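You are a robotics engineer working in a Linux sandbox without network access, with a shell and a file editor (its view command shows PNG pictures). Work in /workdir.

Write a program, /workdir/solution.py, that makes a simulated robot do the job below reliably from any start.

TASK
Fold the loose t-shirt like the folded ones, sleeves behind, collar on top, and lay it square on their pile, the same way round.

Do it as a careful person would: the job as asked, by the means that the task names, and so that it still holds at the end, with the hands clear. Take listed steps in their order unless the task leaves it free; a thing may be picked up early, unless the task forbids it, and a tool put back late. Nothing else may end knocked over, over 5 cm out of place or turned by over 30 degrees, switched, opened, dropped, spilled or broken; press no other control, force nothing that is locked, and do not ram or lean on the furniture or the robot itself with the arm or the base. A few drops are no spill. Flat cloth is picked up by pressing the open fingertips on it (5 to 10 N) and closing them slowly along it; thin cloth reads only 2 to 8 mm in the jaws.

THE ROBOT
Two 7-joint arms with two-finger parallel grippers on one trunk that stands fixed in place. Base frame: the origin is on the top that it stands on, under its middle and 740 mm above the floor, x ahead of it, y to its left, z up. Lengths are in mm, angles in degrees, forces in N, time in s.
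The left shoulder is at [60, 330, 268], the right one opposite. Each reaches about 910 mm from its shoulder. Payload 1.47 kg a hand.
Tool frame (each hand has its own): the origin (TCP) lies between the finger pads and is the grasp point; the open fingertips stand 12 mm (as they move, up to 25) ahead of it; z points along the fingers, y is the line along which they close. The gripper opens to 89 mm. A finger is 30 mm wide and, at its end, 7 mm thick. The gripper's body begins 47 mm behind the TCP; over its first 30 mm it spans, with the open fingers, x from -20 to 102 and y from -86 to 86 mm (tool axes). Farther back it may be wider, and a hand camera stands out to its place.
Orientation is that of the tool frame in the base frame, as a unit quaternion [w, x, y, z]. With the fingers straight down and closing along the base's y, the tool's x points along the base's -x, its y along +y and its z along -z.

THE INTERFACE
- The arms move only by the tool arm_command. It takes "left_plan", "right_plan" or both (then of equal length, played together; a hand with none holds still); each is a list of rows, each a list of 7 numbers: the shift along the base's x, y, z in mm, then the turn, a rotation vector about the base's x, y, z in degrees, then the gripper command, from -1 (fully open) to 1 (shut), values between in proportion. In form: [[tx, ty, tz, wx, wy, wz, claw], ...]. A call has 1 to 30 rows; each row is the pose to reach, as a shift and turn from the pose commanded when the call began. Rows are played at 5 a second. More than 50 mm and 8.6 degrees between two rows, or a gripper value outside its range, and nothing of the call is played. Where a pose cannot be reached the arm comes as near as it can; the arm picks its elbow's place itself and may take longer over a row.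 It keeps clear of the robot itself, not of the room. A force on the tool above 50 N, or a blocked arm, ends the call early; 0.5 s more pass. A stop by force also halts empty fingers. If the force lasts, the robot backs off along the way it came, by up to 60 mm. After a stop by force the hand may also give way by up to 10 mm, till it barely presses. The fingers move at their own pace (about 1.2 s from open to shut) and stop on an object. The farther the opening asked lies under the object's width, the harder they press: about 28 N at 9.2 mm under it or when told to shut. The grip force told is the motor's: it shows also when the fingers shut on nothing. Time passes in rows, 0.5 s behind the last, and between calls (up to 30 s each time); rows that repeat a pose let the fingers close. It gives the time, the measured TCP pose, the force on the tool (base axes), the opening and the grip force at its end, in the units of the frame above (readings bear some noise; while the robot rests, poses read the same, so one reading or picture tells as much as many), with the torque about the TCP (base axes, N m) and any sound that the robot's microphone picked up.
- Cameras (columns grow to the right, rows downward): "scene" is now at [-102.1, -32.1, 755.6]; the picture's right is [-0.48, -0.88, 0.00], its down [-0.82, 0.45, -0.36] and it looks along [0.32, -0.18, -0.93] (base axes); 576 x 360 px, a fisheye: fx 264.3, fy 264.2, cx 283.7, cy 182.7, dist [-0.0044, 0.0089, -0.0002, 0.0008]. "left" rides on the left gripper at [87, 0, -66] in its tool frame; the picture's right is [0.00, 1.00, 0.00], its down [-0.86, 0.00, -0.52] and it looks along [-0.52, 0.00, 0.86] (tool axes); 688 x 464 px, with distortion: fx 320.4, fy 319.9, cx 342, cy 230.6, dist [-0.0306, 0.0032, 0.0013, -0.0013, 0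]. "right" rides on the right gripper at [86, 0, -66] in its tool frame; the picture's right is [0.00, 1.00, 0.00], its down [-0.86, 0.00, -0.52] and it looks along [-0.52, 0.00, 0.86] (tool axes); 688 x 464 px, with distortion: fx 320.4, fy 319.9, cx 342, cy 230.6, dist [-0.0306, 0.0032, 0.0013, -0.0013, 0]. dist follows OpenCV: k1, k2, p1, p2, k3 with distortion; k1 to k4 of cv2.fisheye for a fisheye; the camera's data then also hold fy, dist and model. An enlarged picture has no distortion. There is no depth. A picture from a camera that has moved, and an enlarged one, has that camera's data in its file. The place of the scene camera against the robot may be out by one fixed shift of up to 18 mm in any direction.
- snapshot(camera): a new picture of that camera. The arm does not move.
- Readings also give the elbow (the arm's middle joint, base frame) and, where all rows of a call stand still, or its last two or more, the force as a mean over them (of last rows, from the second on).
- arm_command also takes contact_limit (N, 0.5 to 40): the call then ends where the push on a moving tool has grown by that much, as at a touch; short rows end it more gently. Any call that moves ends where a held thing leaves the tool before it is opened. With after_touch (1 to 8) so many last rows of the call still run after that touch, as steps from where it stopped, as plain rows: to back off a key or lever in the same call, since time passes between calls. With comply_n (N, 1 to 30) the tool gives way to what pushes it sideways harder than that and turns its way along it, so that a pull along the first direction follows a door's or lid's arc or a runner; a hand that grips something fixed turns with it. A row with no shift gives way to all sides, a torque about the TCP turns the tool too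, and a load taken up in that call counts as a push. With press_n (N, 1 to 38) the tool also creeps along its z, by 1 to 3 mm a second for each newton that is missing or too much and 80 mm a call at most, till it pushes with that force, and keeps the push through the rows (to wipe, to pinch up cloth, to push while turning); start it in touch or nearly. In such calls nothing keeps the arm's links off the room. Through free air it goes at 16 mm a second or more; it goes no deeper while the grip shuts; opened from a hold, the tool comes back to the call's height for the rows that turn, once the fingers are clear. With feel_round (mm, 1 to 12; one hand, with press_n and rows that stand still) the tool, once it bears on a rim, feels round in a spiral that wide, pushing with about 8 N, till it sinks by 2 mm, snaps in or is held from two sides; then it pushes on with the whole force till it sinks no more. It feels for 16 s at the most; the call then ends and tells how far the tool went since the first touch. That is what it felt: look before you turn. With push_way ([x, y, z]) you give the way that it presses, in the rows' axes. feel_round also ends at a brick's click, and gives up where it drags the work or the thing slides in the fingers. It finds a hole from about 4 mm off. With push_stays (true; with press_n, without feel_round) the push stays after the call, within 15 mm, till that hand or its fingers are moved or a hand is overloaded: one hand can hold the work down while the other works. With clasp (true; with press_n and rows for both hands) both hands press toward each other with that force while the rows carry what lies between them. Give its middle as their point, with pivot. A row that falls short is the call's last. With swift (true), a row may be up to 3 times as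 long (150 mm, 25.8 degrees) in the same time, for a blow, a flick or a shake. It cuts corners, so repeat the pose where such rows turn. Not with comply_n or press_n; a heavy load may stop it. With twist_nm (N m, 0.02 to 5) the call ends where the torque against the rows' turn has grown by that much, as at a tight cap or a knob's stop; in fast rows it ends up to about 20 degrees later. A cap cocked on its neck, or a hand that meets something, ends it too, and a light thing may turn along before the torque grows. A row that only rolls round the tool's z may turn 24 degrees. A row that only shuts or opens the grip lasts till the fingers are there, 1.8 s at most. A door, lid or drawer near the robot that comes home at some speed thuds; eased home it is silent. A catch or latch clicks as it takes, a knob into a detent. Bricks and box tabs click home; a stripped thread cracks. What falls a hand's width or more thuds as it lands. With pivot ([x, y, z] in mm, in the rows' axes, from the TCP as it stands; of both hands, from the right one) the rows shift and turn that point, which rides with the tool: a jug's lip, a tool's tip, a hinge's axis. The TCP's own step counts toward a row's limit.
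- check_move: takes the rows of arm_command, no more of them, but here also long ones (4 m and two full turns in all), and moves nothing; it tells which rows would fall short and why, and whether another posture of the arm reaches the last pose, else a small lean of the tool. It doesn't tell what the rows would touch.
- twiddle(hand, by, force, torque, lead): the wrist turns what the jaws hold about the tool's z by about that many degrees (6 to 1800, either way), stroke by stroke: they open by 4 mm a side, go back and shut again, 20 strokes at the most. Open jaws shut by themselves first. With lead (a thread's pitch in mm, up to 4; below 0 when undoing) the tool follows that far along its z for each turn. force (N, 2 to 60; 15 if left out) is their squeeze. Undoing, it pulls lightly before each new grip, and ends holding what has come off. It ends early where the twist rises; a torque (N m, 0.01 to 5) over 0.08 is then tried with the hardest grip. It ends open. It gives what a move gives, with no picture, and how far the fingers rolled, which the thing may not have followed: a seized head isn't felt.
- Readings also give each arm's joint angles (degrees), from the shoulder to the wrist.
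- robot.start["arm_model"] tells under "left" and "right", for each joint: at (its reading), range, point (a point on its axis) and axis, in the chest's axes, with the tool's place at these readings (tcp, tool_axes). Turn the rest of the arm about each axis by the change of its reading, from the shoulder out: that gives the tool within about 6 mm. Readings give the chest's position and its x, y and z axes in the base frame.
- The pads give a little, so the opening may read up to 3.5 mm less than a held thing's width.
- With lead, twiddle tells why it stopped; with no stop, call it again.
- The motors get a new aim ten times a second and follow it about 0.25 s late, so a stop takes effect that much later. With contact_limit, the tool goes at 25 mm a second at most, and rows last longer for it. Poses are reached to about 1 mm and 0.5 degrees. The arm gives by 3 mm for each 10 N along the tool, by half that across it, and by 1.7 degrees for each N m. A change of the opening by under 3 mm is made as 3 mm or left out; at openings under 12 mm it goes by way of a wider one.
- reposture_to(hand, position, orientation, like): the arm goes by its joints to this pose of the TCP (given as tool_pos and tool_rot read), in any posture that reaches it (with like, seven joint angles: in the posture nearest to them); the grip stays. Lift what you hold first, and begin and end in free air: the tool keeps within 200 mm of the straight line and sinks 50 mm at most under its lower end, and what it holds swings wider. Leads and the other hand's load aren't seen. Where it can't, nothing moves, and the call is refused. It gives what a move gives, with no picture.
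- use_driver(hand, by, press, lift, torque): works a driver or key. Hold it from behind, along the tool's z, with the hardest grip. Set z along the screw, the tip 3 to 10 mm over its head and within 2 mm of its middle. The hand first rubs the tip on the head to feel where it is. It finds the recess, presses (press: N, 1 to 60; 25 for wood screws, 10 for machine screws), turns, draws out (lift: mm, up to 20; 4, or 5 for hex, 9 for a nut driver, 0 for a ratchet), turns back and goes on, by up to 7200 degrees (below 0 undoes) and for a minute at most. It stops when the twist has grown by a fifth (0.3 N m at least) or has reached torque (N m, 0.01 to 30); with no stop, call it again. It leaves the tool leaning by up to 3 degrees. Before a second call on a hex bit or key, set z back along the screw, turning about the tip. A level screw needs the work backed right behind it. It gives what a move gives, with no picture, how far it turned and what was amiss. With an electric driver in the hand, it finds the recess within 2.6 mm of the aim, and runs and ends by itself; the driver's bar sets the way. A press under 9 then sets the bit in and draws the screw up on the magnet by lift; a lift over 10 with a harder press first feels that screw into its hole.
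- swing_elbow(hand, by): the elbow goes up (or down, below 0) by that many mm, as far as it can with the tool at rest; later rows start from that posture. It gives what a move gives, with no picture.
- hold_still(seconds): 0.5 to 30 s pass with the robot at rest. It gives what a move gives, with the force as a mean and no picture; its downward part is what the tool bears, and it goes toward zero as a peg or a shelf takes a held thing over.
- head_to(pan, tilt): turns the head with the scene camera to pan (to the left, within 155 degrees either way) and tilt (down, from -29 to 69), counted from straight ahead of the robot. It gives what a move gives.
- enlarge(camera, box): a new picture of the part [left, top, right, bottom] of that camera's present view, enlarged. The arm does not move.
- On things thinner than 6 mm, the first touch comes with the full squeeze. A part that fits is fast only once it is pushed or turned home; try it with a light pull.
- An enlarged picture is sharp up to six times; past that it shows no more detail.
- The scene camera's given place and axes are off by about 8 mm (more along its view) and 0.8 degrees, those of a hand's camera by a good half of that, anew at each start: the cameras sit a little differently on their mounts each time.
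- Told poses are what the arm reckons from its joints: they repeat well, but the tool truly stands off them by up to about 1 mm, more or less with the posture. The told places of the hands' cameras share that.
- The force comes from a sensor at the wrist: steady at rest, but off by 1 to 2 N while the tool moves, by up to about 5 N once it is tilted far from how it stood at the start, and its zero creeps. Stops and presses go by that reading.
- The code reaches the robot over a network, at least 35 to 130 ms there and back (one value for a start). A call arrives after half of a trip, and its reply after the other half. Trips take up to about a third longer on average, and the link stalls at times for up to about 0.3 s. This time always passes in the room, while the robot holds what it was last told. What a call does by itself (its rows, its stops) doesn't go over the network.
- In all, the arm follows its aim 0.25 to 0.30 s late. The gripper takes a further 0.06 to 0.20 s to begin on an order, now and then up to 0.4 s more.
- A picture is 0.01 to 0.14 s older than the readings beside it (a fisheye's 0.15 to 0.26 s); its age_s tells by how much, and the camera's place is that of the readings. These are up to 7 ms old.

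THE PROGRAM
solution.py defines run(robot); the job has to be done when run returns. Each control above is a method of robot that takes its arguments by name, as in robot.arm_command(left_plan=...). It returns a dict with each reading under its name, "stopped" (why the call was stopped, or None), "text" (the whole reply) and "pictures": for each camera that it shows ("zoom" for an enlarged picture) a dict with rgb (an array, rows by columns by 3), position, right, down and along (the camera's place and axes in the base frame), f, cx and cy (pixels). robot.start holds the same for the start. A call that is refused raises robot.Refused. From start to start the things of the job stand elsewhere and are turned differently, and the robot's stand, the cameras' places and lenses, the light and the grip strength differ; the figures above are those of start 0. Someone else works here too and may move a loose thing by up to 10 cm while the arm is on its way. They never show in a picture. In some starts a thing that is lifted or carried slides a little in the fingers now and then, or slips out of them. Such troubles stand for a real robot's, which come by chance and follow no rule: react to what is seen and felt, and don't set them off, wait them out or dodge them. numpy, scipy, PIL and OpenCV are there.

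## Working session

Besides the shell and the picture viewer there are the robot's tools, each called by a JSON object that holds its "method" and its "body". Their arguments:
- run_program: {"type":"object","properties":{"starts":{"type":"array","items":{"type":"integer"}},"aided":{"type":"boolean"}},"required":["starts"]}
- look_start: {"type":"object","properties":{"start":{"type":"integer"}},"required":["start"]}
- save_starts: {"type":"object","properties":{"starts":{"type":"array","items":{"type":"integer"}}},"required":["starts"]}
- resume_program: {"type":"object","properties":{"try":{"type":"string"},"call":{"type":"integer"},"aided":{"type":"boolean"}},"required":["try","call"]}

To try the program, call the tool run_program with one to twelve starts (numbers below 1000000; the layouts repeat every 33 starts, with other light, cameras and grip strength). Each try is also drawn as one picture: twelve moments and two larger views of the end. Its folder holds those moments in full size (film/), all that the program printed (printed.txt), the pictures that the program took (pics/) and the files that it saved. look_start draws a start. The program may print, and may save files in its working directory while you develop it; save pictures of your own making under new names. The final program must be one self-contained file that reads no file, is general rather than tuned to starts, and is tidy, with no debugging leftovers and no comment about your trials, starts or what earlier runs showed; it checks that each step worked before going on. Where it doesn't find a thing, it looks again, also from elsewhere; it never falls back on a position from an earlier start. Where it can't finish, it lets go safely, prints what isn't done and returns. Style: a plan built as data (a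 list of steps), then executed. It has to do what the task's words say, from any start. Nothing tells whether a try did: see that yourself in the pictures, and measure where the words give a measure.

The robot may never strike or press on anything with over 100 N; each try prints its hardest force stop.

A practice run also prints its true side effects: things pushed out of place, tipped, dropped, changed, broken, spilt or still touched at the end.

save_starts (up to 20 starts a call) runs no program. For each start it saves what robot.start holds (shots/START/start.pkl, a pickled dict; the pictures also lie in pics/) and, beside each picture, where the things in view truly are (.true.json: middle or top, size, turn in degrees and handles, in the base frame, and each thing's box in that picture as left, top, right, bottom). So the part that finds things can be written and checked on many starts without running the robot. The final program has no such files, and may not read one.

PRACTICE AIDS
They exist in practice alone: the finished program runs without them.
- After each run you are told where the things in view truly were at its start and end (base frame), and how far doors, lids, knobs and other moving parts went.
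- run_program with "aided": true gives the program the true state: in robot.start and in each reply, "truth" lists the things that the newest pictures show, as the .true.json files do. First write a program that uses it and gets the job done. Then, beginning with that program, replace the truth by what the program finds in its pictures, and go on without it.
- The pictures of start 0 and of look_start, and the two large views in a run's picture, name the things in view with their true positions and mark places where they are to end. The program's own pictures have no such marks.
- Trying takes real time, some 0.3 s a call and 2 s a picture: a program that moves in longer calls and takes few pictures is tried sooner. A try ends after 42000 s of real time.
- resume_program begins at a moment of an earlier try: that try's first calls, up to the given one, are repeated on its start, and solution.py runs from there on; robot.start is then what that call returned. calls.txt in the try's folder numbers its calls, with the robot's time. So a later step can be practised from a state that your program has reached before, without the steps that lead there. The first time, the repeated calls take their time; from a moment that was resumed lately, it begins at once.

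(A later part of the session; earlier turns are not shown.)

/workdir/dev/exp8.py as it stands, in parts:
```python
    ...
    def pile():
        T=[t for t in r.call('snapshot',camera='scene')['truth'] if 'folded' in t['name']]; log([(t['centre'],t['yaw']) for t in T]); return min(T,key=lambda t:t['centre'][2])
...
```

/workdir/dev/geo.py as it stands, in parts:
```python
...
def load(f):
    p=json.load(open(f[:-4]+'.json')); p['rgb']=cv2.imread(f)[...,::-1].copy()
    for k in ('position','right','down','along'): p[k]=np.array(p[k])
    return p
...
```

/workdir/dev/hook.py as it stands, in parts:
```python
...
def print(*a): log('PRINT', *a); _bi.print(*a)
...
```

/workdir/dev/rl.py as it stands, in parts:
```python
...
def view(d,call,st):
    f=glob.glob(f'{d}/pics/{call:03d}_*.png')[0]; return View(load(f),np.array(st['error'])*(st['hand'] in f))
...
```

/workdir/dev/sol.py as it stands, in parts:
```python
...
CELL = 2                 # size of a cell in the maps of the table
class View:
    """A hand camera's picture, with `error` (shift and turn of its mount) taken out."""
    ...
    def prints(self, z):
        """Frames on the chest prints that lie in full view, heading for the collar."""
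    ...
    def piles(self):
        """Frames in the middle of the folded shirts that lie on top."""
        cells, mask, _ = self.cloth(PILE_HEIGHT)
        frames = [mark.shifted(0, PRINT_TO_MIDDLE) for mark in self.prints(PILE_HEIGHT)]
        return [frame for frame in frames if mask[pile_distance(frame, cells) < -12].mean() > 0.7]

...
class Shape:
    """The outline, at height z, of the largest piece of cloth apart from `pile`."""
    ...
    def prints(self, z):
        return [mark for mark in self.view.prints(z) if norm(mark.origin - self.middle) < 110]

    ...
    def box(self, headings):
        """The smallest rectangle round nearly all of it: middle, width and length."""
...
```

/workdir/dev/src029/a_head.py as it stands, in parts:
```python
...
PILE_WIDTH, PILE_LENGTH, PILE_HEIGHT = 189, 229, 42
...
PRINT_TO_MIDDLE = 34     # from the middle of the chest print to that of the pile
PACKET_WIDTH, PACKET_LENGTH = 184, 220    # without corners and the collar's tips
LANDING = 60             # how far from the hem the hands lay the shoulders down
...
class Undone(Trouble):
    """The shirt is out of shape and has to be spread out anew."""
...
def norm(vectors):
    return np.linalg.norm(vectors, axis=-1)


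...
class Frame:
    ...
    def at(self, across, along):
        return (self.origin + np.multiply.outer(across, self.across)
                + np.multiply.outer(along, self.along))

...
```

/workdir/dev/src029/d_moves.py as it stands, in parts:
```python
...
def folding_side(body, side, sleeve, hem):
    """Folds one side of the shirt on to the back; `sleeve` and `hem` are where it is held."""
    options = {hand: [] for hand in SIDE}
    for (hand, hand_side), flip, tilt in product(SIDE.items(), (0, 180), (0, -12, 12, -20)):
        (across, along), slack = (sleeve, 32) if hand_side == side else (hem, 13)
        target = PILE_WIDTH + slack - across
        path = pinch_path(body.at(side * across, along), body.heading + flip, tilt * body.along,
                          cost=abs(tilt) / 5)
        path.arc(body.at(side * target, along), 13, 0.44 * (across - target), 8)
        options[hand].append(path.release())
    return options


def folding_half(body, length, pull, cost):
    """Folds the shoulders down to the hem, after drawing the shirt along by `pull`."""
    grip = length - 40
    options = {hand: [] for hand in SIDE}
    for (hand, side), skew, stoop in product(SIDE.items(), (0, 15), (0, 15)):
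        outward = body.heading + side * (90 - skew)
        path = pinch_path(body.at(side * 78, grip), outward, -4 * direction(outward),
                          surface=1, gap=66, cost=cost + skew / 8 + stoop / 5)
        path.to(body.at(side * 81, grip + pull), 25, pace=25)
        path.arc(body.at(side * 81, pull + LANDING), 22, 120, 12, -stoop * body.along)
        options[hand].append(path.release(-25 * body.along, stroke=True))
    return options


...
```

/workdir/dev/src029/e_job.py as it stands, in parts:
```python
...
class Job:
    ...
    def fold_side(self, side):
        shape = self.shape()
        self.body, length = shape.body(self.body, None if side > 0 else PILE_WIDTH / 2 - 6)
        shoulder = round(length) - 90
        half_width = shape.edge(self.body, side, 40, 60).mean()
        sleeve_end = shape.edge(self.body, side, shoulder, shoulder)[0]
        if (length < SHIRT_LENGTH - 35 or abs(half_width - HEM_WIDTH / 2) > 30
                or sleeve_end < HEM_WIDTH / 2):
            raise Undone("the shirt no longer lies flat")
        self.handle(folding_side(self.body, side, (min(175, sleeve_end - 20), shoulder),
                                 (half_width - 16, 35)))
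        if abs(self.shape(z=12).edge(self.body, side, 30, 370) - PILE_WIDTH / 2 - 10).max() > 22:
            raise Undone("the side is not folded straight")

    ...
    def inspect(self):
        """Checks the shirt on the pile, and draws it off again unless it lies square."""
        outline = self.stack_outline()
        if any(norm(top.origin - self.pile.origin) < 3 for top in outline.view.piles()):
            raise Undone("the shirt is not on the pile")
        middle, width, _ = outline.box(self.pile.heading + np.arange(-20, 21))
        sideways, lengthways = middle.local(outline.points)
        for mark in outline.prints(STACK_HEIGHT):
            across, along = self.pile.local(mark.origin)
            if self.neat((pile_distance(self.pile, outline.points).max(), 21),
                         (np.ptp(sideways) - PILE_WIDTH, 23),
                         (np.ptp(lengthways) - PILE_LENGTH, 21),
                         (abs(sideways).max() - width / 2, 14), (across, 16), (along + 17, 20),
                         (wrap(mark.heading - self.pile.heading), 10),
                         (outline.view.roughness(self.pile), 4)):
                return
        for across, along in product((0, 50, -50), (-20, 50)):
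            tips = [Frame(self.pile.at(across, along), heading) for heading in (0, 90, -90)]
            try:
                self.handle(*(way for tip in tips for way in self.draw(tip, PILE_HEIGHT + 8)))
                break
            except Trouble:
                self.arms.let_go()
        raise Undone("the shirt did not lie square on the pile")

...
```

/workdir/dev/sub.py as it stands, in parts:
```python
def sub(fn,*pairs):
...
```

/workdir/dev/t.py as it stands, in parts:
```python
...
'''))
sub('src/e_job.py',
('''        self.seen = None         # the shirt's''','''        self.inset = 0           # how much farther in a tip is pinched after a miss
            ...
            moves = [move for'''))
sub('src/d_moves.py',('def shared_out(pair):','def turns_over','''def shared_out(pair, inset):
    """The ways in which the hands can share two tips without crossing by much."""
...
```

```bash
cd /workdir/dev; cat rl.py sub.py; cat > shr.py <<'EOF'
import sys; from rl import *
for run in sys.argv[1:]:
  for d in sorted(glob.glob(f'/workdir/runs/{run}_start*')):
    no=lambda f:int(f.split('/')[-1].split('_')[0]); fs=[f for f in sorted(glob.glob(d+'/pics/*.png'),key=no) if no(f) and 'scene' not in f]
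    out=[]
    for f in fs[7:]:
        V=View(load(f))
        if not 420<V.position[2]<470: continue
        try: S=Shape(V,None,700,50)
        except Trouble: continue
        k=S.prints(58)
        B,w,l=S.box((k[0].heading if k else 0)+np.arange(-30,31,2))
        out.append('%.2f/%.2f'%(w*l/189/229,len(S.points)*4/189/229))
    print(d[-3:],*out)
EOF
python3 shr.py 027 029
```

```text
"""helpers to reload what a run saw"""
import re,glob,numpy as np
from sol import *
from geo import load
F=lambda x,y,h:Frame((x,y),h)
Frame.__repr__ = lambda f: f"F({f.origin[0]:.1f},{f.origin[1]:.1f},{f.heading:.1f})"
np.set_printoptions(precision=1,suppress=True,linewidth=220)
def shapes(d):
    """[(map number, call, state, truth text)]"""
    out=[]; st=None
    for l in open(d+'/log.txt'):
        if l.startswith(' STATE'): st=eval(l[7:],dict(np=np,F=F,array=np.array))
        m=re.match(r' PILE (F\(.*?\))',l)
        if m and st: st=dict(st,pile=eval(m[1]))
        m=re.match(r' SHAPE m(\d+) #(\d+).*?whole\w+ (.*)',l)
        if m: out.append((int(m[1]),int(m[2]),st,m[3]))
    return out
def view(d,call,st):
    f=glob.glob(f'{d}/pics/{call:03d}_*.png')[0]; return View(load(f),np.array(st['error'])*(st['hand'] in f))
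def shape(d,m,z=6):
    _,call,st,t=[s for s in shapes(d) if s[0]==m][0]; return Shape(view(d,call,st),st['pile'],st['table_end'],z),st,t
import pickle
def pk(f,z=None):
    v,p,end,z0,t=pickle.load(open(f,'rb')); V=View(v['picture']); vars(V).update(v); return Shape(V,p and Frame(*p),end,z0 if z is None else z),t
def sub(fn,*pairs):
    fn='/workdir/'+fn; s=open(fn).read()
    for p in pairs:
        if len(p)==2:
            assert s.count(p[0])==1,(fn,p[0],s.count(p[0])); s=s.replace(*p)
        else:
            a=s.index(p[0]); b=s.index(p[1],a) if p[1] else len(s); s=s[:a]+p[2]+s[b:]
    open(fn,'w').write(s)
231 0.76/0.76 0.76/0.76 0.76/0.76 0.76/0.76 1.01/1.01 1.01/1.01 1.01/1.01 1.01/1.01
233 0.75/0.75 0.75/0.75 0.75/0.75 0.75/0.75 1.02/1.02 1.02/1.02 1.03/1.03 1.03/1.03
236 0.75/0.75 0.75/0.75 0.75/0.75 0.75/0.75 1.00/1.00 1.00/1.00 1.00/1.00
238 0.75/0.75 0.75/0.75 0.75/0.75 0.97/0.96 0.97/0.96 0.97/0.96 0.97/0.96
239 0.80/0.80 0.80/0.80 0.80/0.80 0.81/0.80 1.05/1.04 1.05/1.05 1.05/1.05 1.04/1.04
243 0.81/0.80 0.81/0.80 0.90/0.84 1.09/1.09 1.09/1.09 1.09/1.09 1.09/1.09
245 0.79/0.79 0.79/0.79 0.79/0.79 0.88/0.81 1.06/1.07 1.06/1.07 1.07/1.07 1.07/1.07
252 0.77/0.77 0.77/0.77 0.77/0.77 0.77/0.77 1.05/1.05 1.05/1.05 1.05/1.05
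254 0.77/0.77 0.77/0.77 0.77/0.77 0.78/0.75 1.03/1.03 1.03/1.03 1.03/1.03 1.03/1.03
256 0.82/0.82 0.82/0.82 0.82/0.81 0.86/0.81 1.06/1.07 1.07/1.07 1.06/1.06 1.07/1.07
259 0.82/0.82 0.82/0.82 0.82/0.82 0.82/0.82 1.04/1.04 1.04/1.04 1.04/1.04 1.04/1.04
261 0.78/0.78 0.78/0.78 0.90/0.85 1.12/1.10 0.86/0.80 1.08/1.07 0.88/0.82 1.04/1.03 1.04/1.04 1.04/1.03
300 0.78/0.78 0.78/0.78 0.78/0.77 0.78/0.77 1.00/0.99 1.00/0.99 1.00/0.99 1.00/0.99
303 0.77/0.77 0.77/0.77 0.77/0.77 0.77/0.77 0.95/0.95 0.96/0.95 0.96/0.96 0.96/0.96
304 0.78/0.78 0.78/0.78 0.78/0.78 0.93/0.92 0.93/0.92 0.92/0.92 0.93/0.92
306 0.79/0.79 0.79/0.79 0.82/0.81 1.02/1.01 1.02/1.01 1.03/1.02 1.02/1.02
308 0.79/0.79 0.79/0.79 0.79/0.79 0.79/0.79 0.98/0.98 0.98/0.98 0.98/0.98 0.98/0.98
313 0.76/0.76 0.81/0.79 0.97/0.96 0.81/0.77 1.00/1.00 0.76/0.76 0.92/0.92
314 0.76/0.76 0.77/0.76 0.76/0.76 0.77/0.76 0.97/0.97 0.97/0.97 0.98/0.98
316 0.75/0.75 0.74/0.74 0.85/0.83 0.94/0.94 0.94/0.94 0.95/0.95 0.94/0.94
317 0.78/0.77 0.78/0.78 0.78/0.77 0.99/0.98 0.81/0.80 0.99/0.99 0.99/0.99 0.99/0.99 1.00/0.99
320 0.78/0.78 0.78/0.78 0.78/0.78 0.78/0.78 0.96/0.96 0.96/0.96 0.96/0.96 0.96/0.95 0.96/0.96 0.96/0.96
321 0.77/0.77 0.77/0.77 0.77/0.77 0.77/0.77 0.99/0.99 0.99/0.99
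327 0.79/0.78 0.78/0.78 0.86/0.85 1.03/1.02 0.78/0.78 0.97/0.96 0.97/0.96 0.97/0.96
```

```bash
cd /workdir/dev; python3 - <<'EOF'
from sub import sub
sub('src/e_job.py',
("""        if any(norm(top.origin - self.pile.origin) < 3 for top in outline.view.piles()):
            raise Undone("the shirt is not on the pile")
""","""        size = len(outline.points) * CELL ** 2 / (PILE_WIDTH * PILE_LENGTH)
        uncovered = any(norm(top.origin - self.pile.origin) < 3 for top in outline.view.piles())
        if size < 0.85 or size > 1.25 and uncovered:
            raise Undone("the shirt is not on the pile")
"""),
("- PILE_WIDTH / 2 - 10).max() > 22","- PILE_WIDTH / 2 - 7).max() > 23"))
sub('src/d_moves.py',
("        (across, along), slack = (sleeve, 32) if hand_side == side else (hem, 13)\n",
 "        (across, along), slack = (sleeve, 22 - 4 * side) if hand_side == side else (hem, 13)\n"),
("body.at(side * 78, grip)","body.at(side * 74, grip)"),
("body.at(side * 81, grip + pull)","body.at(side * 77, grip + pull)"),
("body.at(side * 81, pull + LANDING)","body.at(side * 77, pull + LANDING)"))
sub('src/a_head.py',("PACKET_WIDTH, PACKET_LENGTH = 184, 220","PACKET_WIDTH, PACKET_LENGTH = 182, 220"))
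EOF
bash build.sh; cat h_var.py; cat hook.py
```

```text
G['limit']=5000
VAR={}
SET={**{k:dict(LANDING=46) for k in (1,10,13,30,22,18)},**{k:dict(LANDING=60) for k in (4,5,29,15,21,27)}}

# ================================================================ development hooks
import time as _time, traceback as _tb, sys as _sys, builtins as _bi
np.set_printoptions(precision=1, suppress=True, linewidth=250)
_LOG = open('log.txt', 'w'); _T0 = _time.time(); G = dict(n=0, truth={}, t=0, maps=0, job=None)
def log(*a): _bi.print(*a, file=_LOG, flush=True)
def print(*a): log('PRINT', *a); _bi.print(*a)
class _R:
    def __init__(s, r): s._r = r; s.start = r.start; s.Refused = r.Refused; s.note(r.start)
    def note(s, o):
        for t in o.get('truth', []):
            if 'neck' in t: G['truth']['tee'] = t
            elif 'folded' in t['name']: G['truth']['top' if t['centre'][2] > 20 else 'low'] = t
    def __getattr__(s, name):
        def f(**k):
            t = _time.time(); G['n'] += 1
            if name == 'reposture_to' and t - _T0 > G.get('limit', 4200): raise _Stop
            try: o = getattr(s._r, name)(**k)
            except s.Refused as e: log(f"  #{G['n']} {name} REFUSED", str(e)[:200]); raise
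            s.note(o); G['t'] = o.get('time', G['t'])
            hs = [h for h in SIDE if h + '_plan' in k or k.get('hand') == h]
            if hs: log(f"  #{G['n']} {name[:4]} r{_time.time()-t:.0f} t{G['t']}", *[f"{h[0]}{np.round(o[h+'_tool_pos']).astype(int).tolist()} F{o[h+'_force']} g{o[h+'_finger_gap']} q{np.round(o[h+'_joint angles']).astype(int).tolist()}".replace(', ', ',') for h in hs],
                       *(['DQ%.0f' % abs(np.subtract(k['like'], o[hs[0] + '_joint angles'])).max()] if 'like' in k and abs(np.subtract(k['like'], o[hs[0] + '_joint angles'])).max() > 6 else []), ('STOP ' + o['stopped'][:120]) if o.get('stopped') else '')
            return o
        return f
def _wrapm(cls, name, after=None, before=None):
    old = getattr(cls, name)
    def new(self, *a, **k):
        if before: before(self, *a, **k)
        r = old(self, *a, **k)
        if after: after(self, r, *a, **k)
        return r
    setattr(cls, name, new)
Frame.__repr__ = lambda f: f"F({f.origin[0]:.1f},{f.origin[1]:.1f},{f.heading:.1f})"
def _ch(self, r, *a):
    who = [f.name for f in _tb.extract_stack()[:-2] if f.name not in ('new', 'run', 'stage', 'grip', 'handle', '<module>', '<genexpr>', '_step')][-2:]
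    log(' plan', *who, 'NONE' if not r else f"cost {r[0][0]:.1f} " + ' '.join(f"{h[0]}:pc{r[0][1][h].path.cost:.1f},sw{np.degrees(r[0][1][h].swing):.0f},k{np.round(r[0][1][h].path.keys[0][:6]).astype(int).tolist()}" for h in r[0][2]))
_wrapm(Arms, 'choices', _ch)
def savemap(view, tag, z, mid=(300, 0), half=330, pts=None):
    cells, col = view.colours(np.array(mid, float), half, z)
    im = np.clip(col * 200 / max(np.percentile(col, 85), 30), 0, 255).astype(np.uint8)[::-1, ::-1, ::-1].copy()
    if pts is not None:
        m = np.zeros(im.shape[:2], np.uint8); ij = ((cells[-1, -1] - pts) / CELL).round().astype(int); ok = ((ij >= 0) & (ij < len(m))).all(1); m[ij[ok, 0], ij[ok, 1]] = 1
        m = cv2.morphologyEx(m, cv2.MORPH_CLOSE, np.ones((2, 2)))
        cv2.drawContours(im, cv2.findContours(m, cv2.RETR_EXTERNAL, cv2.CHAIN_APPROX_NONE)[0], -1, (0, 255, 0), 1)
    G['maps'] += 1; cv2.imwrite(f"m{G['maps']:02d}_{G['n']}_{tag}.png", im)
def _sh(self, r, view, pile, end, z):
    t = G['truth'].get('tee')
    log(f" SHAPE m{G['maps']+1} #{G['n']} mid{self.middle} area{len(self.points)*4} up{self.face_up} whole{self.whole}", t and (np.array(t['own_corners']).astype(int).tolist(), t['neck'], t['lies_open'], t['top_z']))
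    if t and z > 40: log(' FULL', G['truth'])
    savemap(view, G.get('step', ''), z, (300, np.clip(self.middle[1], -150, 150)), pts=self.points)
    import pickle; pickle.dump((vars(view), pile and (pile.origin, pile.heading), end, z, t), open(f"m{G['maps']:02d}.pkl", 'wb'))
_wrapm(Shape, '__init__', _sh)
def true_pile():
    t = G['truth'].get('top'); return t and Frame(t['centre'][:2], t['yaw'] + 90)
def _mp(self, r):
    t = true_pile(); log(' PILE', self.pile, t and f"err {np.array(t.local(self.pile.origin))} {wrap(self.pile.heading-t.heading):.1f}")
_wrapm(Job, 'measure_pile', _mp)
class _Stop(Exception): pass
def _mk(name, f):
    def _step(job, *a):
        G['job'] = job; G['step'] = f.__name__
        if f.__name__ == G.get('stop'): raise _Stop
        log(f"STEP {name} #{G['n']} t{G['t']} real{_time.time()-_T0:.0f}"); f(job, *a)
        log(' STATE', dict(hand=job.eye.hand, error=job.eye.error.round(2).tolist(), **{k: v for k, v in vars(job).items() if k not in ('arms', 'eye', 'seen')}))
    _step.__name__ = f.__name__
    return _step
_run = run
def run(robot):
    r = _R(robot)
    if 'setup' in globals(): setup(r)
    for i, (n, f, a) in enumerate(PLAN):
        PLAN[i] = (n, _mk(n, f), a)
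        RESUME_AT.update({k: PLAN[i][1] for k, v in RESUME_AT.items() if v is f})
    try: _run(r)
    except _Stop: pass
    except Exception: log(_tb.format_exc()); _bi.print(_tb.format_exc()[-400:])
    log(f"END t{G['t']} real{_time.time()-_T0:.0f}", G['truth'])
_wrapm(View, 'table_edge', lambda s, r, m: log(' EDGE', r))
_wrapm(Job, 'neat', lambda s, r, *m: log(' NEAT', r, np.array([x[0] for x in m], float), s.rejections))
```

{"method": "run_program", "body": {"starts": [330,332,335,337,338,340,342,346,351,352,353,360]}}

```text
start 330: the program ran to its end; ended at 302 s after 139 calls; force stops 0; side effects: none; picture: runs/030_start330/film.png
truly, at the start (base frame, mm): embroidered red t-shirt middle [293.0, -61.0, 26.0], its own corners (two of the hem, then the upper outer ends) [[275.0, -58.0, 1.0], [318.0, -109.0, 1.0], [345.0, -141.0, 5.0], [216.0, 0.0, 1.0]], the middle of its top edge [313.0, -175.0, 1.0], 24% lying open; folded red t-shirt middle [274.0, 341.0, 31.0], turned 103.0 degrees; folded red t-shirt middle [275.0, 331.0, 10.0], turned 100.0 degrees
truly, at the end (base frame, mm): embroidered red t-shirt middle [300.0, 352.0, 55.0], its own corners (two of the hem, then the upper outer ends) [[243.0, 324.0, 64.0], [230.0, 382.0, 47.0], [222.0, 416.0, 46.0], [263.0, 261.0, 44.0]], the middle of its top edge [184.0, 325.0, 43.0], 29% lying open; folded red t-shirt middle [286.0, 347.0, 31.0], turned 99.0 degrees; folded red t-shirt middle [286.0, 338.0, 10.0], turned 97.0 degrees
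The shirt is folded and lies on the pile.

start 332: the program ran to its end; ended at 309 s after 144 calls; force stops 0; side effects: none; picture: runs/030_start332/film.png
truly, at the start (base frame, mm): embroidered red t-shirt middle [266.0, -118.0, 26.0], its own corners (two of the hem, then the upper outer ends) [[247.0, -118.0, 1.0], [298.0, -161.0, 1.0], [330.0, -188.0, 5.0], [179.0, -70.0, 1.0]], the middle of its top edge [304.0, -226.0, 1.0], 24% lying open; folded red t-shirt middle [253.0, 151.0, 31.0], turned 101.0 degrees; folded red t-shirt middle [253.0, 141.0, 10.0], turned 98.0 degrees
truly, at the end (base frame, mm): embroidered red t-shirt middle [278.0, 156.0, 57.0], its own corners (two of the hem, then the upper outer ends) [[224.0, 136.0, 63.0], [210.0, 160.0, 55.0], [204.0, 221.0, 54.0], [243.0, 118.0, 59.0]], the middle of its top edge [166.0, 134.0, 43.0], 27% lying open; folded red t-shirt middle [263.0, 158.0, 31.0], turned 99.0 degrees; folded red t-shirt middle [264.0, 150.0, 10.0], turned 98.0 degrees
The shirt is folded and lies on the pile.

start 335: the program ran to its end; ended at 3253 s after 1294 calls; force stops 0; side effects: none; picture: runs/030_start335/film.png
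truly, at the start (base frame, mm): embroidered red t-shirt middle [197.0, 46.0, 26.0], its own corners (two of the hem, then the upper outer ends) [[215.0, 42.0, 1.0], [173.0, 94.0, 1.0], [146.0, 126.0, 5.0], [273.0, -17.0, 1.0]], the middle of its top edge [179.0, 160.0, 1.0], 24% lying open; folded red t-shirt middle [275.0, -282.0, 31.0], turned -93.0 degrees; folded red t-shirt middle [273.0, -282.0, 10.0], turned -96.0 degrees
truly, at the end (base frame, mm): embroidered red t-shirt middle [283.0, -288.0, 56.0], its own corners (two of the hem, then the upper outer ends) [[352.0, -251.0, 51.0], [350.0, -292.0, 57.0], [319.0, -370.0, 56.0], [300.0, -254.0, 55.0]], the middle of its top edge [392.0, -273.0, 44.0], 26% lying open; folded red t-shirt middle [301.0, -287.0, 31.0], turned -87.0 degrees; folded red t-shirt middle [301.0, -284.0, 10.0], turned -89.0 degrees
Setback while trying to fold the shoulders to the hem: the folded shirt does not match the pile.
Setback while trying to check that it lies square: the shirt did not lie square on the pile.
Setback while trying to fold the left side in: the side is not folded straight.
Setback while trying to fold the shoulders to the hem: the folded shirt does not match the pile.
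The shirt was not laid: the fingers caught no cloth.
The shirt was not laid: the cloth slipped out of the fingers.
The shirt is folded and lies on the pile.

start 337: the program ran to its end; ended at 365 s after 164 calls; force stops 0; side effects: none; picture: runs/030_start337/film.png
truly, at the start (base frame, mm): embroidered red t-shirt middle [167.0, -159.0, 26.0], its own corners (two of the hem, then the upper outer ends) [[183.0, -170.0, 1.0], [164.0, -106.0, 1.0], [151.0, -66.0, 5.0], [213.0, -247.0, 1.0]], the middle of its top edge [195.0, -48.0, 1.0], 24% lying open; folded red t-shirt middle [106.0, -542.0, 31.0], turned -91.0 degrees; folded red t-shirt middle [104.0, -540.0, 10.0], turned -94.0 degrees
truly, at the end (base frame, mm): embroidered red t-shirt middle [100.0, -536.0, 57.0], its own corners (two of the hem, then the upper outer ends) [[162.0, -524.0, 54.0], [151.0, -557.0, 56.0], [141.0, -592.0, 53.0], [113.0, -484.0, 50.0]], the middle of its top edge [216.0, -529.0, 43.0], 27% lying open; folded red t-shirt middle [123.0, -540.0, 31.0], turned -90.0 degrees; folded red t-shirt middle [126.0, -537.0, 10.0], turned -92.0 degrees
The shirt is folded and lies on the pile.

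start 338: the program ran to its end; ended at 803 s after 336 calls; force stops 0; side effects: none; picture: runs/030_start338/film.png
truly, at the start (base frame, mm): embroidered red t-shirt middle [200.0, 95.0, 26.0], its own corners (two of the hem, then the upper outer ends) [[217.0, 87.0, 1.0], [190.0, 148.0, 1.0], [172.0, 186.0, 5.0], [258.0, 14.0, 1.0]], the middle of its top edge [213.0, 209.0, 1.0], 24% lying open; folded red t-shirt middle [221.0, -165.0, 31.0], turned -88.0 degrees; folded red t-shirt middle [219.0, -161.0, 10.0], turned -91.0 degrees
truly, at the end (base frame, mm): embroidered red t-shirt middle [228.0, -169.0, 57.0], its own corners (two of the hem, then the upper outer ends) [[298.0, -162.0, 59.0], [289.0, -185.0, 52.0], [296.0, -198.0, 64.0], [239.0, -118.0, 57.0]], the middle of its top edge [340.0, -156.0, 43.0], 27% lying open; folded red t-shirt middle [239.0, -174.0, 31.0], turned -86.0 degrees; folded red t-shirt middle [242.0, -168.0, 10.0], turned -86.0 degrees
Setback while trying to check that it lies square: the shirt did not lie square on the pile.
The shirt is folded and lies on the pile.

start 340: the program ran to its end; ended at 330 s after 147 calls; force stops 0; side effects: none; picture: runs/030_start340/film.png
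truly, at the start (base frame, mm): embroidered red t-shirt middle [218.0, 79.0, 26.0], its own corners (two of the hem, then the upper outer ends) [[235.0, 73.0, 1.0], [200.0, 130.0, 1.0], [178.0, 165.0, 5.0], [285.0, 7.0, 1.0]], the middle of its top edge [215.0, 194.0, 1.0], 24% lying open; folded red t-shirt middle [285.0, -226.0, 31.0], turned -67.0 degrees; folded red t-shirt middle [282.0, -224.0, 10.0], turned -69.0 degrees
truly, at the end (base frame, mm): embroidered red t-shirt middle [278.0, -233.0, 56.0], its own corners (two of the hem, then the upper outer ends) [[344.0, -210.0, 62.0], [351.0, -236.0, 50.0], [297.0, -280.0, 51.0], [300.0, -147.0, 53.0]], the middle of its top edge [393.0, -218.0, 43.0], 26% lying open; folded red t-shirt middle [296.0, -233.0, 31.0], turned -80.0 degrees; folded red t-shirt middle [295.0, -225.0, 10.0], turned -81.0 degrees
The shirt is folded and lies on the pile.

start 342: the program ran to its end; ended at 1067 s after 903 calls; force stops 0; side effects: tee is still touched; picture: runs/030_start342/film.png
truly, at the start (base frame, mm): embroidered red t-shirt middle [262.0, 116.0, 26.0], its own corners (two of the hem, then the upper outer ends) [[243.0, 119.0, 1.0], [288.0, 70.0, 1.0], [317.0, 39.0, 5.0], [182.0, 175.0, 1.0]], the middle of its top edge [286.0, 4.0, 1.0], 24% lying open; folded red t-shirt middle [167.0, 511.0, 31.0], turned 81.0 degrees; folded red t-shirt middle [168.0, 513.0, 10.0], turned 78.0 degrees
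truly, at the end (base frame, mm): embroidered red t-shirt middle [199.0, 485.0, 56.0], its own corners (two of the hem, then the upper outer ends) [[133.0, 473.0, 56.0], [130.0, 526.0, 51.0], [136.0, 520.0, 57.0], [169.0, 415.0, 49.0]], the middle of its top edge [91.0, 462.0, 43.0], 28% lying open; folded red t-shirt middle [188.0, 486.0, 31.0], turned 92.0 degrees
Setback while trying to put the pile back: stopped in row 3 (right hand): the arm was blocked (arm near the robot's body); the commanded pose is now the measured one.
Setback while trying to put the pile back: the arms have no safe way to make the move.
Setback while trying to put the pile back: the arms have no safe way to make the move.
Setback while trying to put the pile back: the arms have no safe way to make the move.
Setback while trying to put the pile back: the arms have no safe way to make the move.
Setback while trying to put the pile back: the arms have no safe way to make the move.
Setback while trying to put the pile back: the arms have no safe way to make the move.
Setback while trying to put the pile back: the arms have no safe way to make the move.
Setback while trying to put the pile back: the arms have no safe way to make the move.
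Setback while trying to put the pile back: the arms have no safe way to make the move.
Setback while trying to put the pile back: the arms have no safe way to make the move.
Setback while trying to put the pile back: the arms have no safe way to make the move.
Not done: put the pile back; take the hands away.

start 346: the program ran to its end; ended at 256 s after 116 calls; force stops 0; side effects: none; picture: runs/030_start346/film.png
truly, at the start (base frame, mm): embroidered red t-shirt middle [217.0, 62.0, 26.0], its own corners (two of the hem, then the upper outer ends) [[198.0, 63.0, 1.0], [248.0, 18.0, 1.0], [280.0, -9.0, 5.0], [132.0, 112.0, 1.0]], the middle of its top edge [252.0, -47.0, 1.0], 24% lying open; folded red t-shirt middle [321.0, 382.0, 31.0], turned 94.0 degrees; folded red t-shirt middle [320.0, 377.0, 10.0], turned 91.0 degrees
truly, at the end (base frame, mm): embroidered red t-shirt middle [338.0, 382.0, 58.0], its own corners (two of the hem, then the upper outer ends) [[278.0, 353.0, 55.0], [272.0, 415.0, 52.0], [270.0, 389.0, 45.0], [293.0, 310.0, 43.0]], the middle of its top edge [223.0, 378.0, 43.0], 27% lying open; folded red t-shirt middle [321.0, 382.0, 31.0], turned 94.0 degrees; folded red t-shirt middle [320.0, 377.0, 10.0], turned 91.0 degrees
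The shirt is folded and lies on the pile.

start 351: the program ran to its end; ended at 325 s after 146 calls; force stops 0; side effects: none; picture: runs/030_start351/film.png
truly, at the start (base frame, mm): embroidered red t-shirt middle [169.0, 118.0, 26.0], its own corners (two of the hem, then the upper outer ends) [[188.0, 115.0, 1.0], [143.0, 164.0, 1.0], [114.0, 195.0, 5.0], [249.0, 59.0, 1.0]], the middle of its top edge [146.0, 230.0, 1.0], 24% lying open; folded red t-shirt middle [217.0, -117.0, 31.0], turned -63.0 degrees; folded red t-shirt middle [214.0, -118.0, 10.0], turned -66.0 degrees
truly, at the end (base frame, mm): embroidered red t-shirt middle [233.0, -117.0, 57.0], its own corners (two of the hem, then the upper outer ends) [[290.0, -65.0, 47.0], [292.0, -125.0, 62.0], [257.0, -116.0, 47.0], [209.0, -43.0, 49.0]], the middle of its top edge [345.0, -84.0, 43.0], 28% lying open; folded red t-shirt middle [250.0, -118.0, 31.0], turned -74.0 degrees; folded red t-shirt middle [248.0, -112.0, 10.0], turned -75.0 degrees
The shirt is folded and lies on the pile.

start 352: the program ran to its end; ended at 330 s after 147 calls; force stops 0; side effects: none; picture: runs/030_start352/film.png
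truly, at the start (base frame, mm): embroidered red t-shirt middle [229.0, -42.0, 26.0], its own corners (two of the hem, then the upper outer ends) [[246.0, -51.0, 1.0], [220.0, 11.0, 1.0], [203.0, 49.0, 5.0], [285.0, -124.0, 1.0]], the middle of its top edge [244.0, 72.0, 1.0], 24% lying open; folded red t-shirt middle [273.0, -402.0, 31.0], turned -103.0 degrees; folded red t-shirt middle [271.0, -400.0, 10.0], turned -106.0 degrees
truly, at the end (base frame, mm): embroidered red t-shirt middle [280.0, -384.0, 56.0], its own corners (two of the hem, then the upper outer ends) [[353.0, -382.0, 56.0], [347.0, -416.0, 48.0], [299.0, -434.0, 52.0], [309.0, -285.0, 38.0]], the middle of its top edge [395.0, -399.0, 43.0], 27% lying open; folded red t-shirt middle [294.0, -390.0, 31.0], turned -98.0 degrees; folded red t-shirt middle [293.0, -393.0, 10.0], turned -100.0 degrees
The shirt is folded and lies on the pile.

start 353: the program ran to its end; ended at 314 s after 151 calls; force stops 0; side effects: none; picture: runs/030_start353/film.png
truly, at the start (base frame, mm): embroidered red t-shirt middle [177.0, 96.0, 26.0], its own corners (two of the hem, then the upper outer ends) [[192.0, 86.0, 1.0], [175.0, 150.0, 1.0], [163.0, 190.0, 5.0], [221.0, 8.0, 1.0]], the middle of its top edge [207.0, 207.0, 1.0], 24% lying open; folded red t-shirt middle [219.0, -143.0, 31.0], turned -74.0 degrees; folded red t-shirt middle [218.0, -135.0, 10.0], turned -77.0 degrees
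truly, at the end (base frame, mm): embroidered red t-shirt middle [224.0, -151.0, 57.0], its own corners (two of the hem, then the upper outer ends) [[291.0, -130.0, 51.0], [280.0, -163.0, 51.0], [265.0, -174.0, 65.0], [238.0, -64.0, 43.0]], the middle of its top edge [342.0, -124.0, 43.0], 28% lying open; folded red t-shirt middle [242.0, -152.0, 31.0], turned -78.0 degrees; folded red t-shirt middle [244.0, -144.0, 10.0], turned -79.0 degrees
The shirt is folded and lies on the pile.

start 360: the program ran to its end; ended at 327 s after 146 calls; force stops 0; side effects: none; picture: runs/030_start360/film.png
truly, at the start (base frame, mm): embroidered red t-shirt middle [338.0, 103.0, 26.0], its own corners (two of the hem, then the upper outer ends) [[320.0, 106.0, 1.0], [362.0, 55.0, 1.0], [390.0, 23.0, 5.0], [262.0, 165.0, 1.0]], the middle of its top edge [357.0, -11.0, 1.0], 24% lying open; folded red t-shirt middle [281.0, 512.0, 31.0], turned 124.0 degrees; folded red t-shirt middle [286.0, 514.0, 10.0], turned 121.0 degrees
truly, at the end (base frame, mm): embroidered red t-shirt middle [287.0, 514.0, 55.0], its own corners (two of the hem, then the upper outer ends) [[242.0, 493.0, 61.0], [224.0, 524.0, 50.0], [198.0, 544.0, 51.0], [306.0, 434.0, 43.0]], the middle of its top edge [177.0, 464.0, 43.0], 28% lying open; folded red t-shirt middle [280.0, 501.0, 10.0], turned 105.0 degrees
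The shirt is folded and lies on the pile.
```

```bash
cd /workdir/dev; python3 uin.py 030; grep -n -i "blocked" ../runs/030_start342/calls.txt | head -3; sed -n 135,160p ../runs/030_start342/calls.txt | cut -c1-420
```

```text
030_330 162 pile -171 packet 197x225 c-3 | box 193x233 turn 2 full 242 dist 15 ptp 16 out 8 LRCF [3, 15, 3, 7, 12] print [-6, -10, 3] r2.0
030_332 160 pile -172 packet 171x225 c-1 | box 181x228 turn -1 full 238 dist 7 ptp 0 out 4 LRCF [2, -1, 3, 7, 7] print [4, -20, 1] r2.2
030_335 525 pile -3 packet 184x219 c2 | box 192x222 turn 1 full 239 dist 13 ptp 23 out 11 LRCF [13, 10, 4, 2, 7] print [8, -24, 7] r6.5
030_335 1363 pile -3 packet 183x213 c4 | box 188x215 turn 3 full 234 dist 8 ptp 9 out 6 LRCF [8, 0, 0, 6, 2] print [-9, -33, 4] r2.8
030_337 183 pile -1 packet 180x226 c11 | box 186x226 turn -1 full 237 dist 9 ptp 3 out 4 LRCF [6, -1, 1, 9, 8] print [4, -29, 5] r3.1
030_338 169 pile 2 packet 188x216 c4 | box 206x224 turn 0 full 236 dist 16 ptp 30 out 9 LRCF [13, 16, 1, 7, 7] print [13, -29, 7] r7.0
030_338 371 pile 3 packet 170x218 c-0 | box 184x223 turn 0 full 236 dist 5 ptp 3 out 4 LRCF [4, -1, 4, 2, 5] print [11, -21, 4] r3.2
030_340 170 pile 9 packet 173x220 c8 | box 176x225 turn -2 full 238 dist 10 ptp -6 out 3 LRCF [-4, -3, 0, 5, 10] print [-3, -29, 0] r3.3
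030_342 169 pile 172 packet 181x219 c0 | box 196x221 turn 3 full 234 dist 13 ptp 20 out 11 LRCF [8, 13, 5, 0, 2] print [7, -16, 6] r2.0
030_346 144 pile -176 packet 187x225 c-5 | box 184x225 turn -1 full 235 dist 9 ptp 3 out 6 LRCF [-5, 8, -2, 6, 9] print [0, -18, 0] r2.0
030_351 171 pile 12 packet 184x216 c1 | box 186x224 turn 2 full 240 dist 7 ptp 10 out 6 LRCF [5, 3, 7, 4, 4] print [-1, -22, 4] r2.3
030_352 171 pile -8 packet 178x223 c8 | box 184x225 turn 1 full 239 dist 10 ptp 12 out 12 LRCF [10, 1, 6, 5, 2] print [3, -24, 3] r2.6
030_353 167 pile 8 packet 188x226 c7 | box 189x230 turn -0 full 245 dist 11 ptp 13 out 7 LRCF [6, 7, 6, 5, 11] print [0, -22, 2] r2.6
030_360 169 pile -160 packet 175x224 c-3 | box 186x226 turn -2 full 233 dist 13 ptp 6 out 5 LRCF [-5, 13, 3, 2, 0] print [5, -10, 3] r2.4
135 306.4 s reposture_to
136 308.0 s arm_command
137 308.1 s snapshot
138 308.4 s snapshot
139 310.2 s reposture_to
140 311.6 s arm_command
141 314.4 s arm_command
142 318.2 s arm_command
143 319.5 s reposture_to
144 319.6 s snapshot
145 322.6 s reposture_to
146 323.7 s arm_command
147 326.6 s arm_command
148 331.1 s arm_command
149 334.1 s reposture_to
150 334.2 s snapshot
151 339.1 s reposture_to
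152 341.6 s reposture_to
153 343.3 s arm_command
154 344.9 s arm_command
155 345.7 s arm_command
156 346.6 s arm_command
157 349.4 s reposture_to
158 350.2 s reposture_to
159 355.1 s reposture_to
160 355.1 s snapshot
```

View /workdir/runs/030_start342/film.png

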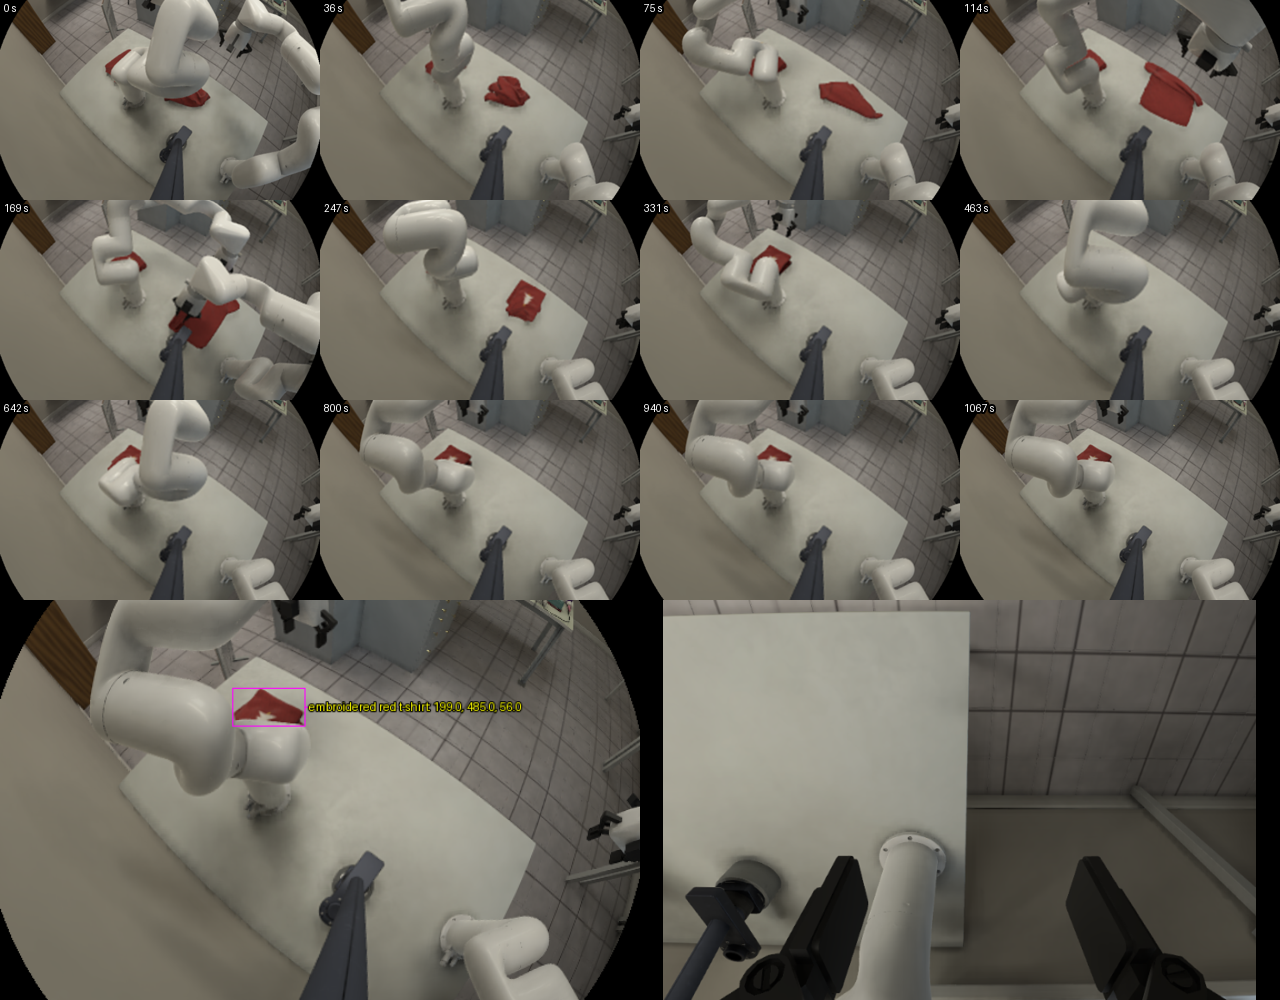

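```bash
cd /workdir/dev; cp ../view/a.png ../view/b.png; sed -n 125,240p ../runs/030_start342/calls.txt | awk '{printf "%s:%s:%s ", $1,$2,substr($4,1,4)} END {print ""}'; ls ../runs/030_start342/ ; ls ../runs/030_start342/pics | grep png | grep -v scene | tr '\n' ' '; cat useq.py; python3 useq.py 030 320 4 342:165:260
```

```text
125:278.4:arm_ 126:280.1:arm_ 127:282.6:arm_ 128:283.3:arm_ 129:284.1:arm_ 130:284.9:arm_ 131:287.8:arm_ 132:294.4:arm_ 133:301.4:arm_ 134:304.5:repo 135:306.4:repo 136:308.0:arm_ 137:308.1:snap 138:308.4:snap 139:310.2:repo 140:311.6:arm_ 141:314.4:arm_ 142:318.2:arm_ 143:319.5:repo 144:319.6:snap 145:322.6:repo 146:323.7:arm_ 147:326.6:arm_ 148:331.1:arm_ 149:334.1:repo 150:334.2:snap 151:339.1:repo 152:341.6:repo 153:343.3:arm_ 154:344.9:arm_ 155:345.7:arm_ 156:346.6:arm_ 157:349.4:repo 158:350.2:repo 159:355.1:repo 160:355.1:snap 161:357.9:repo 162:363.1:repo 163:364.1:repo 164:368.8:repo 165:369.9:repo 166:370.9:repo 167:372.0:repo 168:373.0:repo 169:374.1:repo 170:375.1:repo 171:376.2:repo 172:381.2:repo 173:386.1:repo 174:390.9:repo 175:391.9:repo 176:396.4:repo 177:397.9:repo 178:399.1:repo 179:400.1:repo 180:401.1:repo 181:402.1:repo 182:403.2:repo 183:407.5:repo 184:408.6:arm_ 185:409.4:arm_ 186:414.8:repo 187:414.9:snap 188:417.8:repo 189:419.4:repo 190:423.8:repo 191:424.8:repo 192:429.2:repo 193:433.7:repo 194:434.7:repo 195:439.3:repo 196:440.4:repo 197:441.4:repo 198:442.5:repo 199:443.5:repo 200:444.6:repo 201:445.6:repo 202:446.7:repo 203:450.8:repo 204:455.8:repo 205:460.9:repo 206:461.9:repo 207:463.3:repo 208:467.4:repo 209:468.5:repo 210:469.6:repo 211:470.4:arm_ 212:471.1:arm_ 213:473.4:repo 214:473.4:snap 215:476.9:repo 216:478.7:repo 217:483.4:repo 218:484.4:repo 219:489.5:repo 220:494.0:repo 221:495.0:repo 222:499.4:repo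 223:504.2:repo 224:505.2:repo 225:509.6:repo 226:514.4:repo 227:515.4:repo 228:519.9:repo 229:521.0:repo 230:522.0:repo 231:523.1:repo 232:524.1:repo 233:525.2:repo 234:526.2:repo 235:527.3:repo 236:531.7:repo 237:536.8:repo 238:541.6:repo 239:542.6:repo 240:544.0:repo 
calls.txt
film
film.png
pics
printed.txt
solution.py
000_left.png 000_right.png 004_left.png 008_right.png 012_left.png 014_left.png 017_left.png 019_left.png 022_left.png 025_left.png 027_left.png 030_left.png 032_left.png 050_left.png 071_left.png 090_left.png 106_left.png 120_left.png 137_left.png 139_left.png 150_left.png 152_left.png 169_left.png 170_left.png 177_left.png 184_left.png 195_left.png 265_left.png 334_left.png 410_left.png 485_left.png 558_left.png 628_left.png 700_left.png 766_left.png 828_left.png 896_left.png """useq.py run width ncols starts[:first[:last]]: rectified hand pictures of unhooked runs"""
import sys; from rl import *; import sol
run,w,n=sys.argv[1],int(sys.argv[2]),int(sys.argv[3]); rows=[]
for it in sys.argv[4:]:
    s,a,b=(it.split(':')+['',''])[:3]; ims=[]
    for f in sorted(glob.glob(f'/workdir/runs/{run}_start{s}/pics/*.png'),key=lambda f:int(f.split('/')[-1].split('_')[0])):
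        no=int(f.split('/')[-1].split('_')[0])
        if not int(a or 1)<=no<=int(b or 9999): continue
        V=View(load(f)); low=V.position[2]<500; half=200 if low else 300; mid=V.position[:2] if low else np.array([310.,0])
        sol.CELL=2*half/w; c,col=V.colours(mid,half,50 if low else 8); sol.CELL=2
        im=np.clip(col*200/max(np.percentile(col,85),30),0,255).astype(np.uint8)[::-1,::-1,::-1][:w,:w].copy(); lab=f'{s} {no}'
        cv2.putText(im,lab,(2,12),0,.4,(0,0,0),3); cv2.putText(im,lab,(2,12),0,.4,(0,255,255),1); ims.append(im)
    for i in range(0,len(ims),n): rows.append(np.hstack((ims[i:i+n]+[ims[0]*0]*n)[:n]))
cv2.imwrite('/workdir/view/a.png',np.vstack(rows))
```

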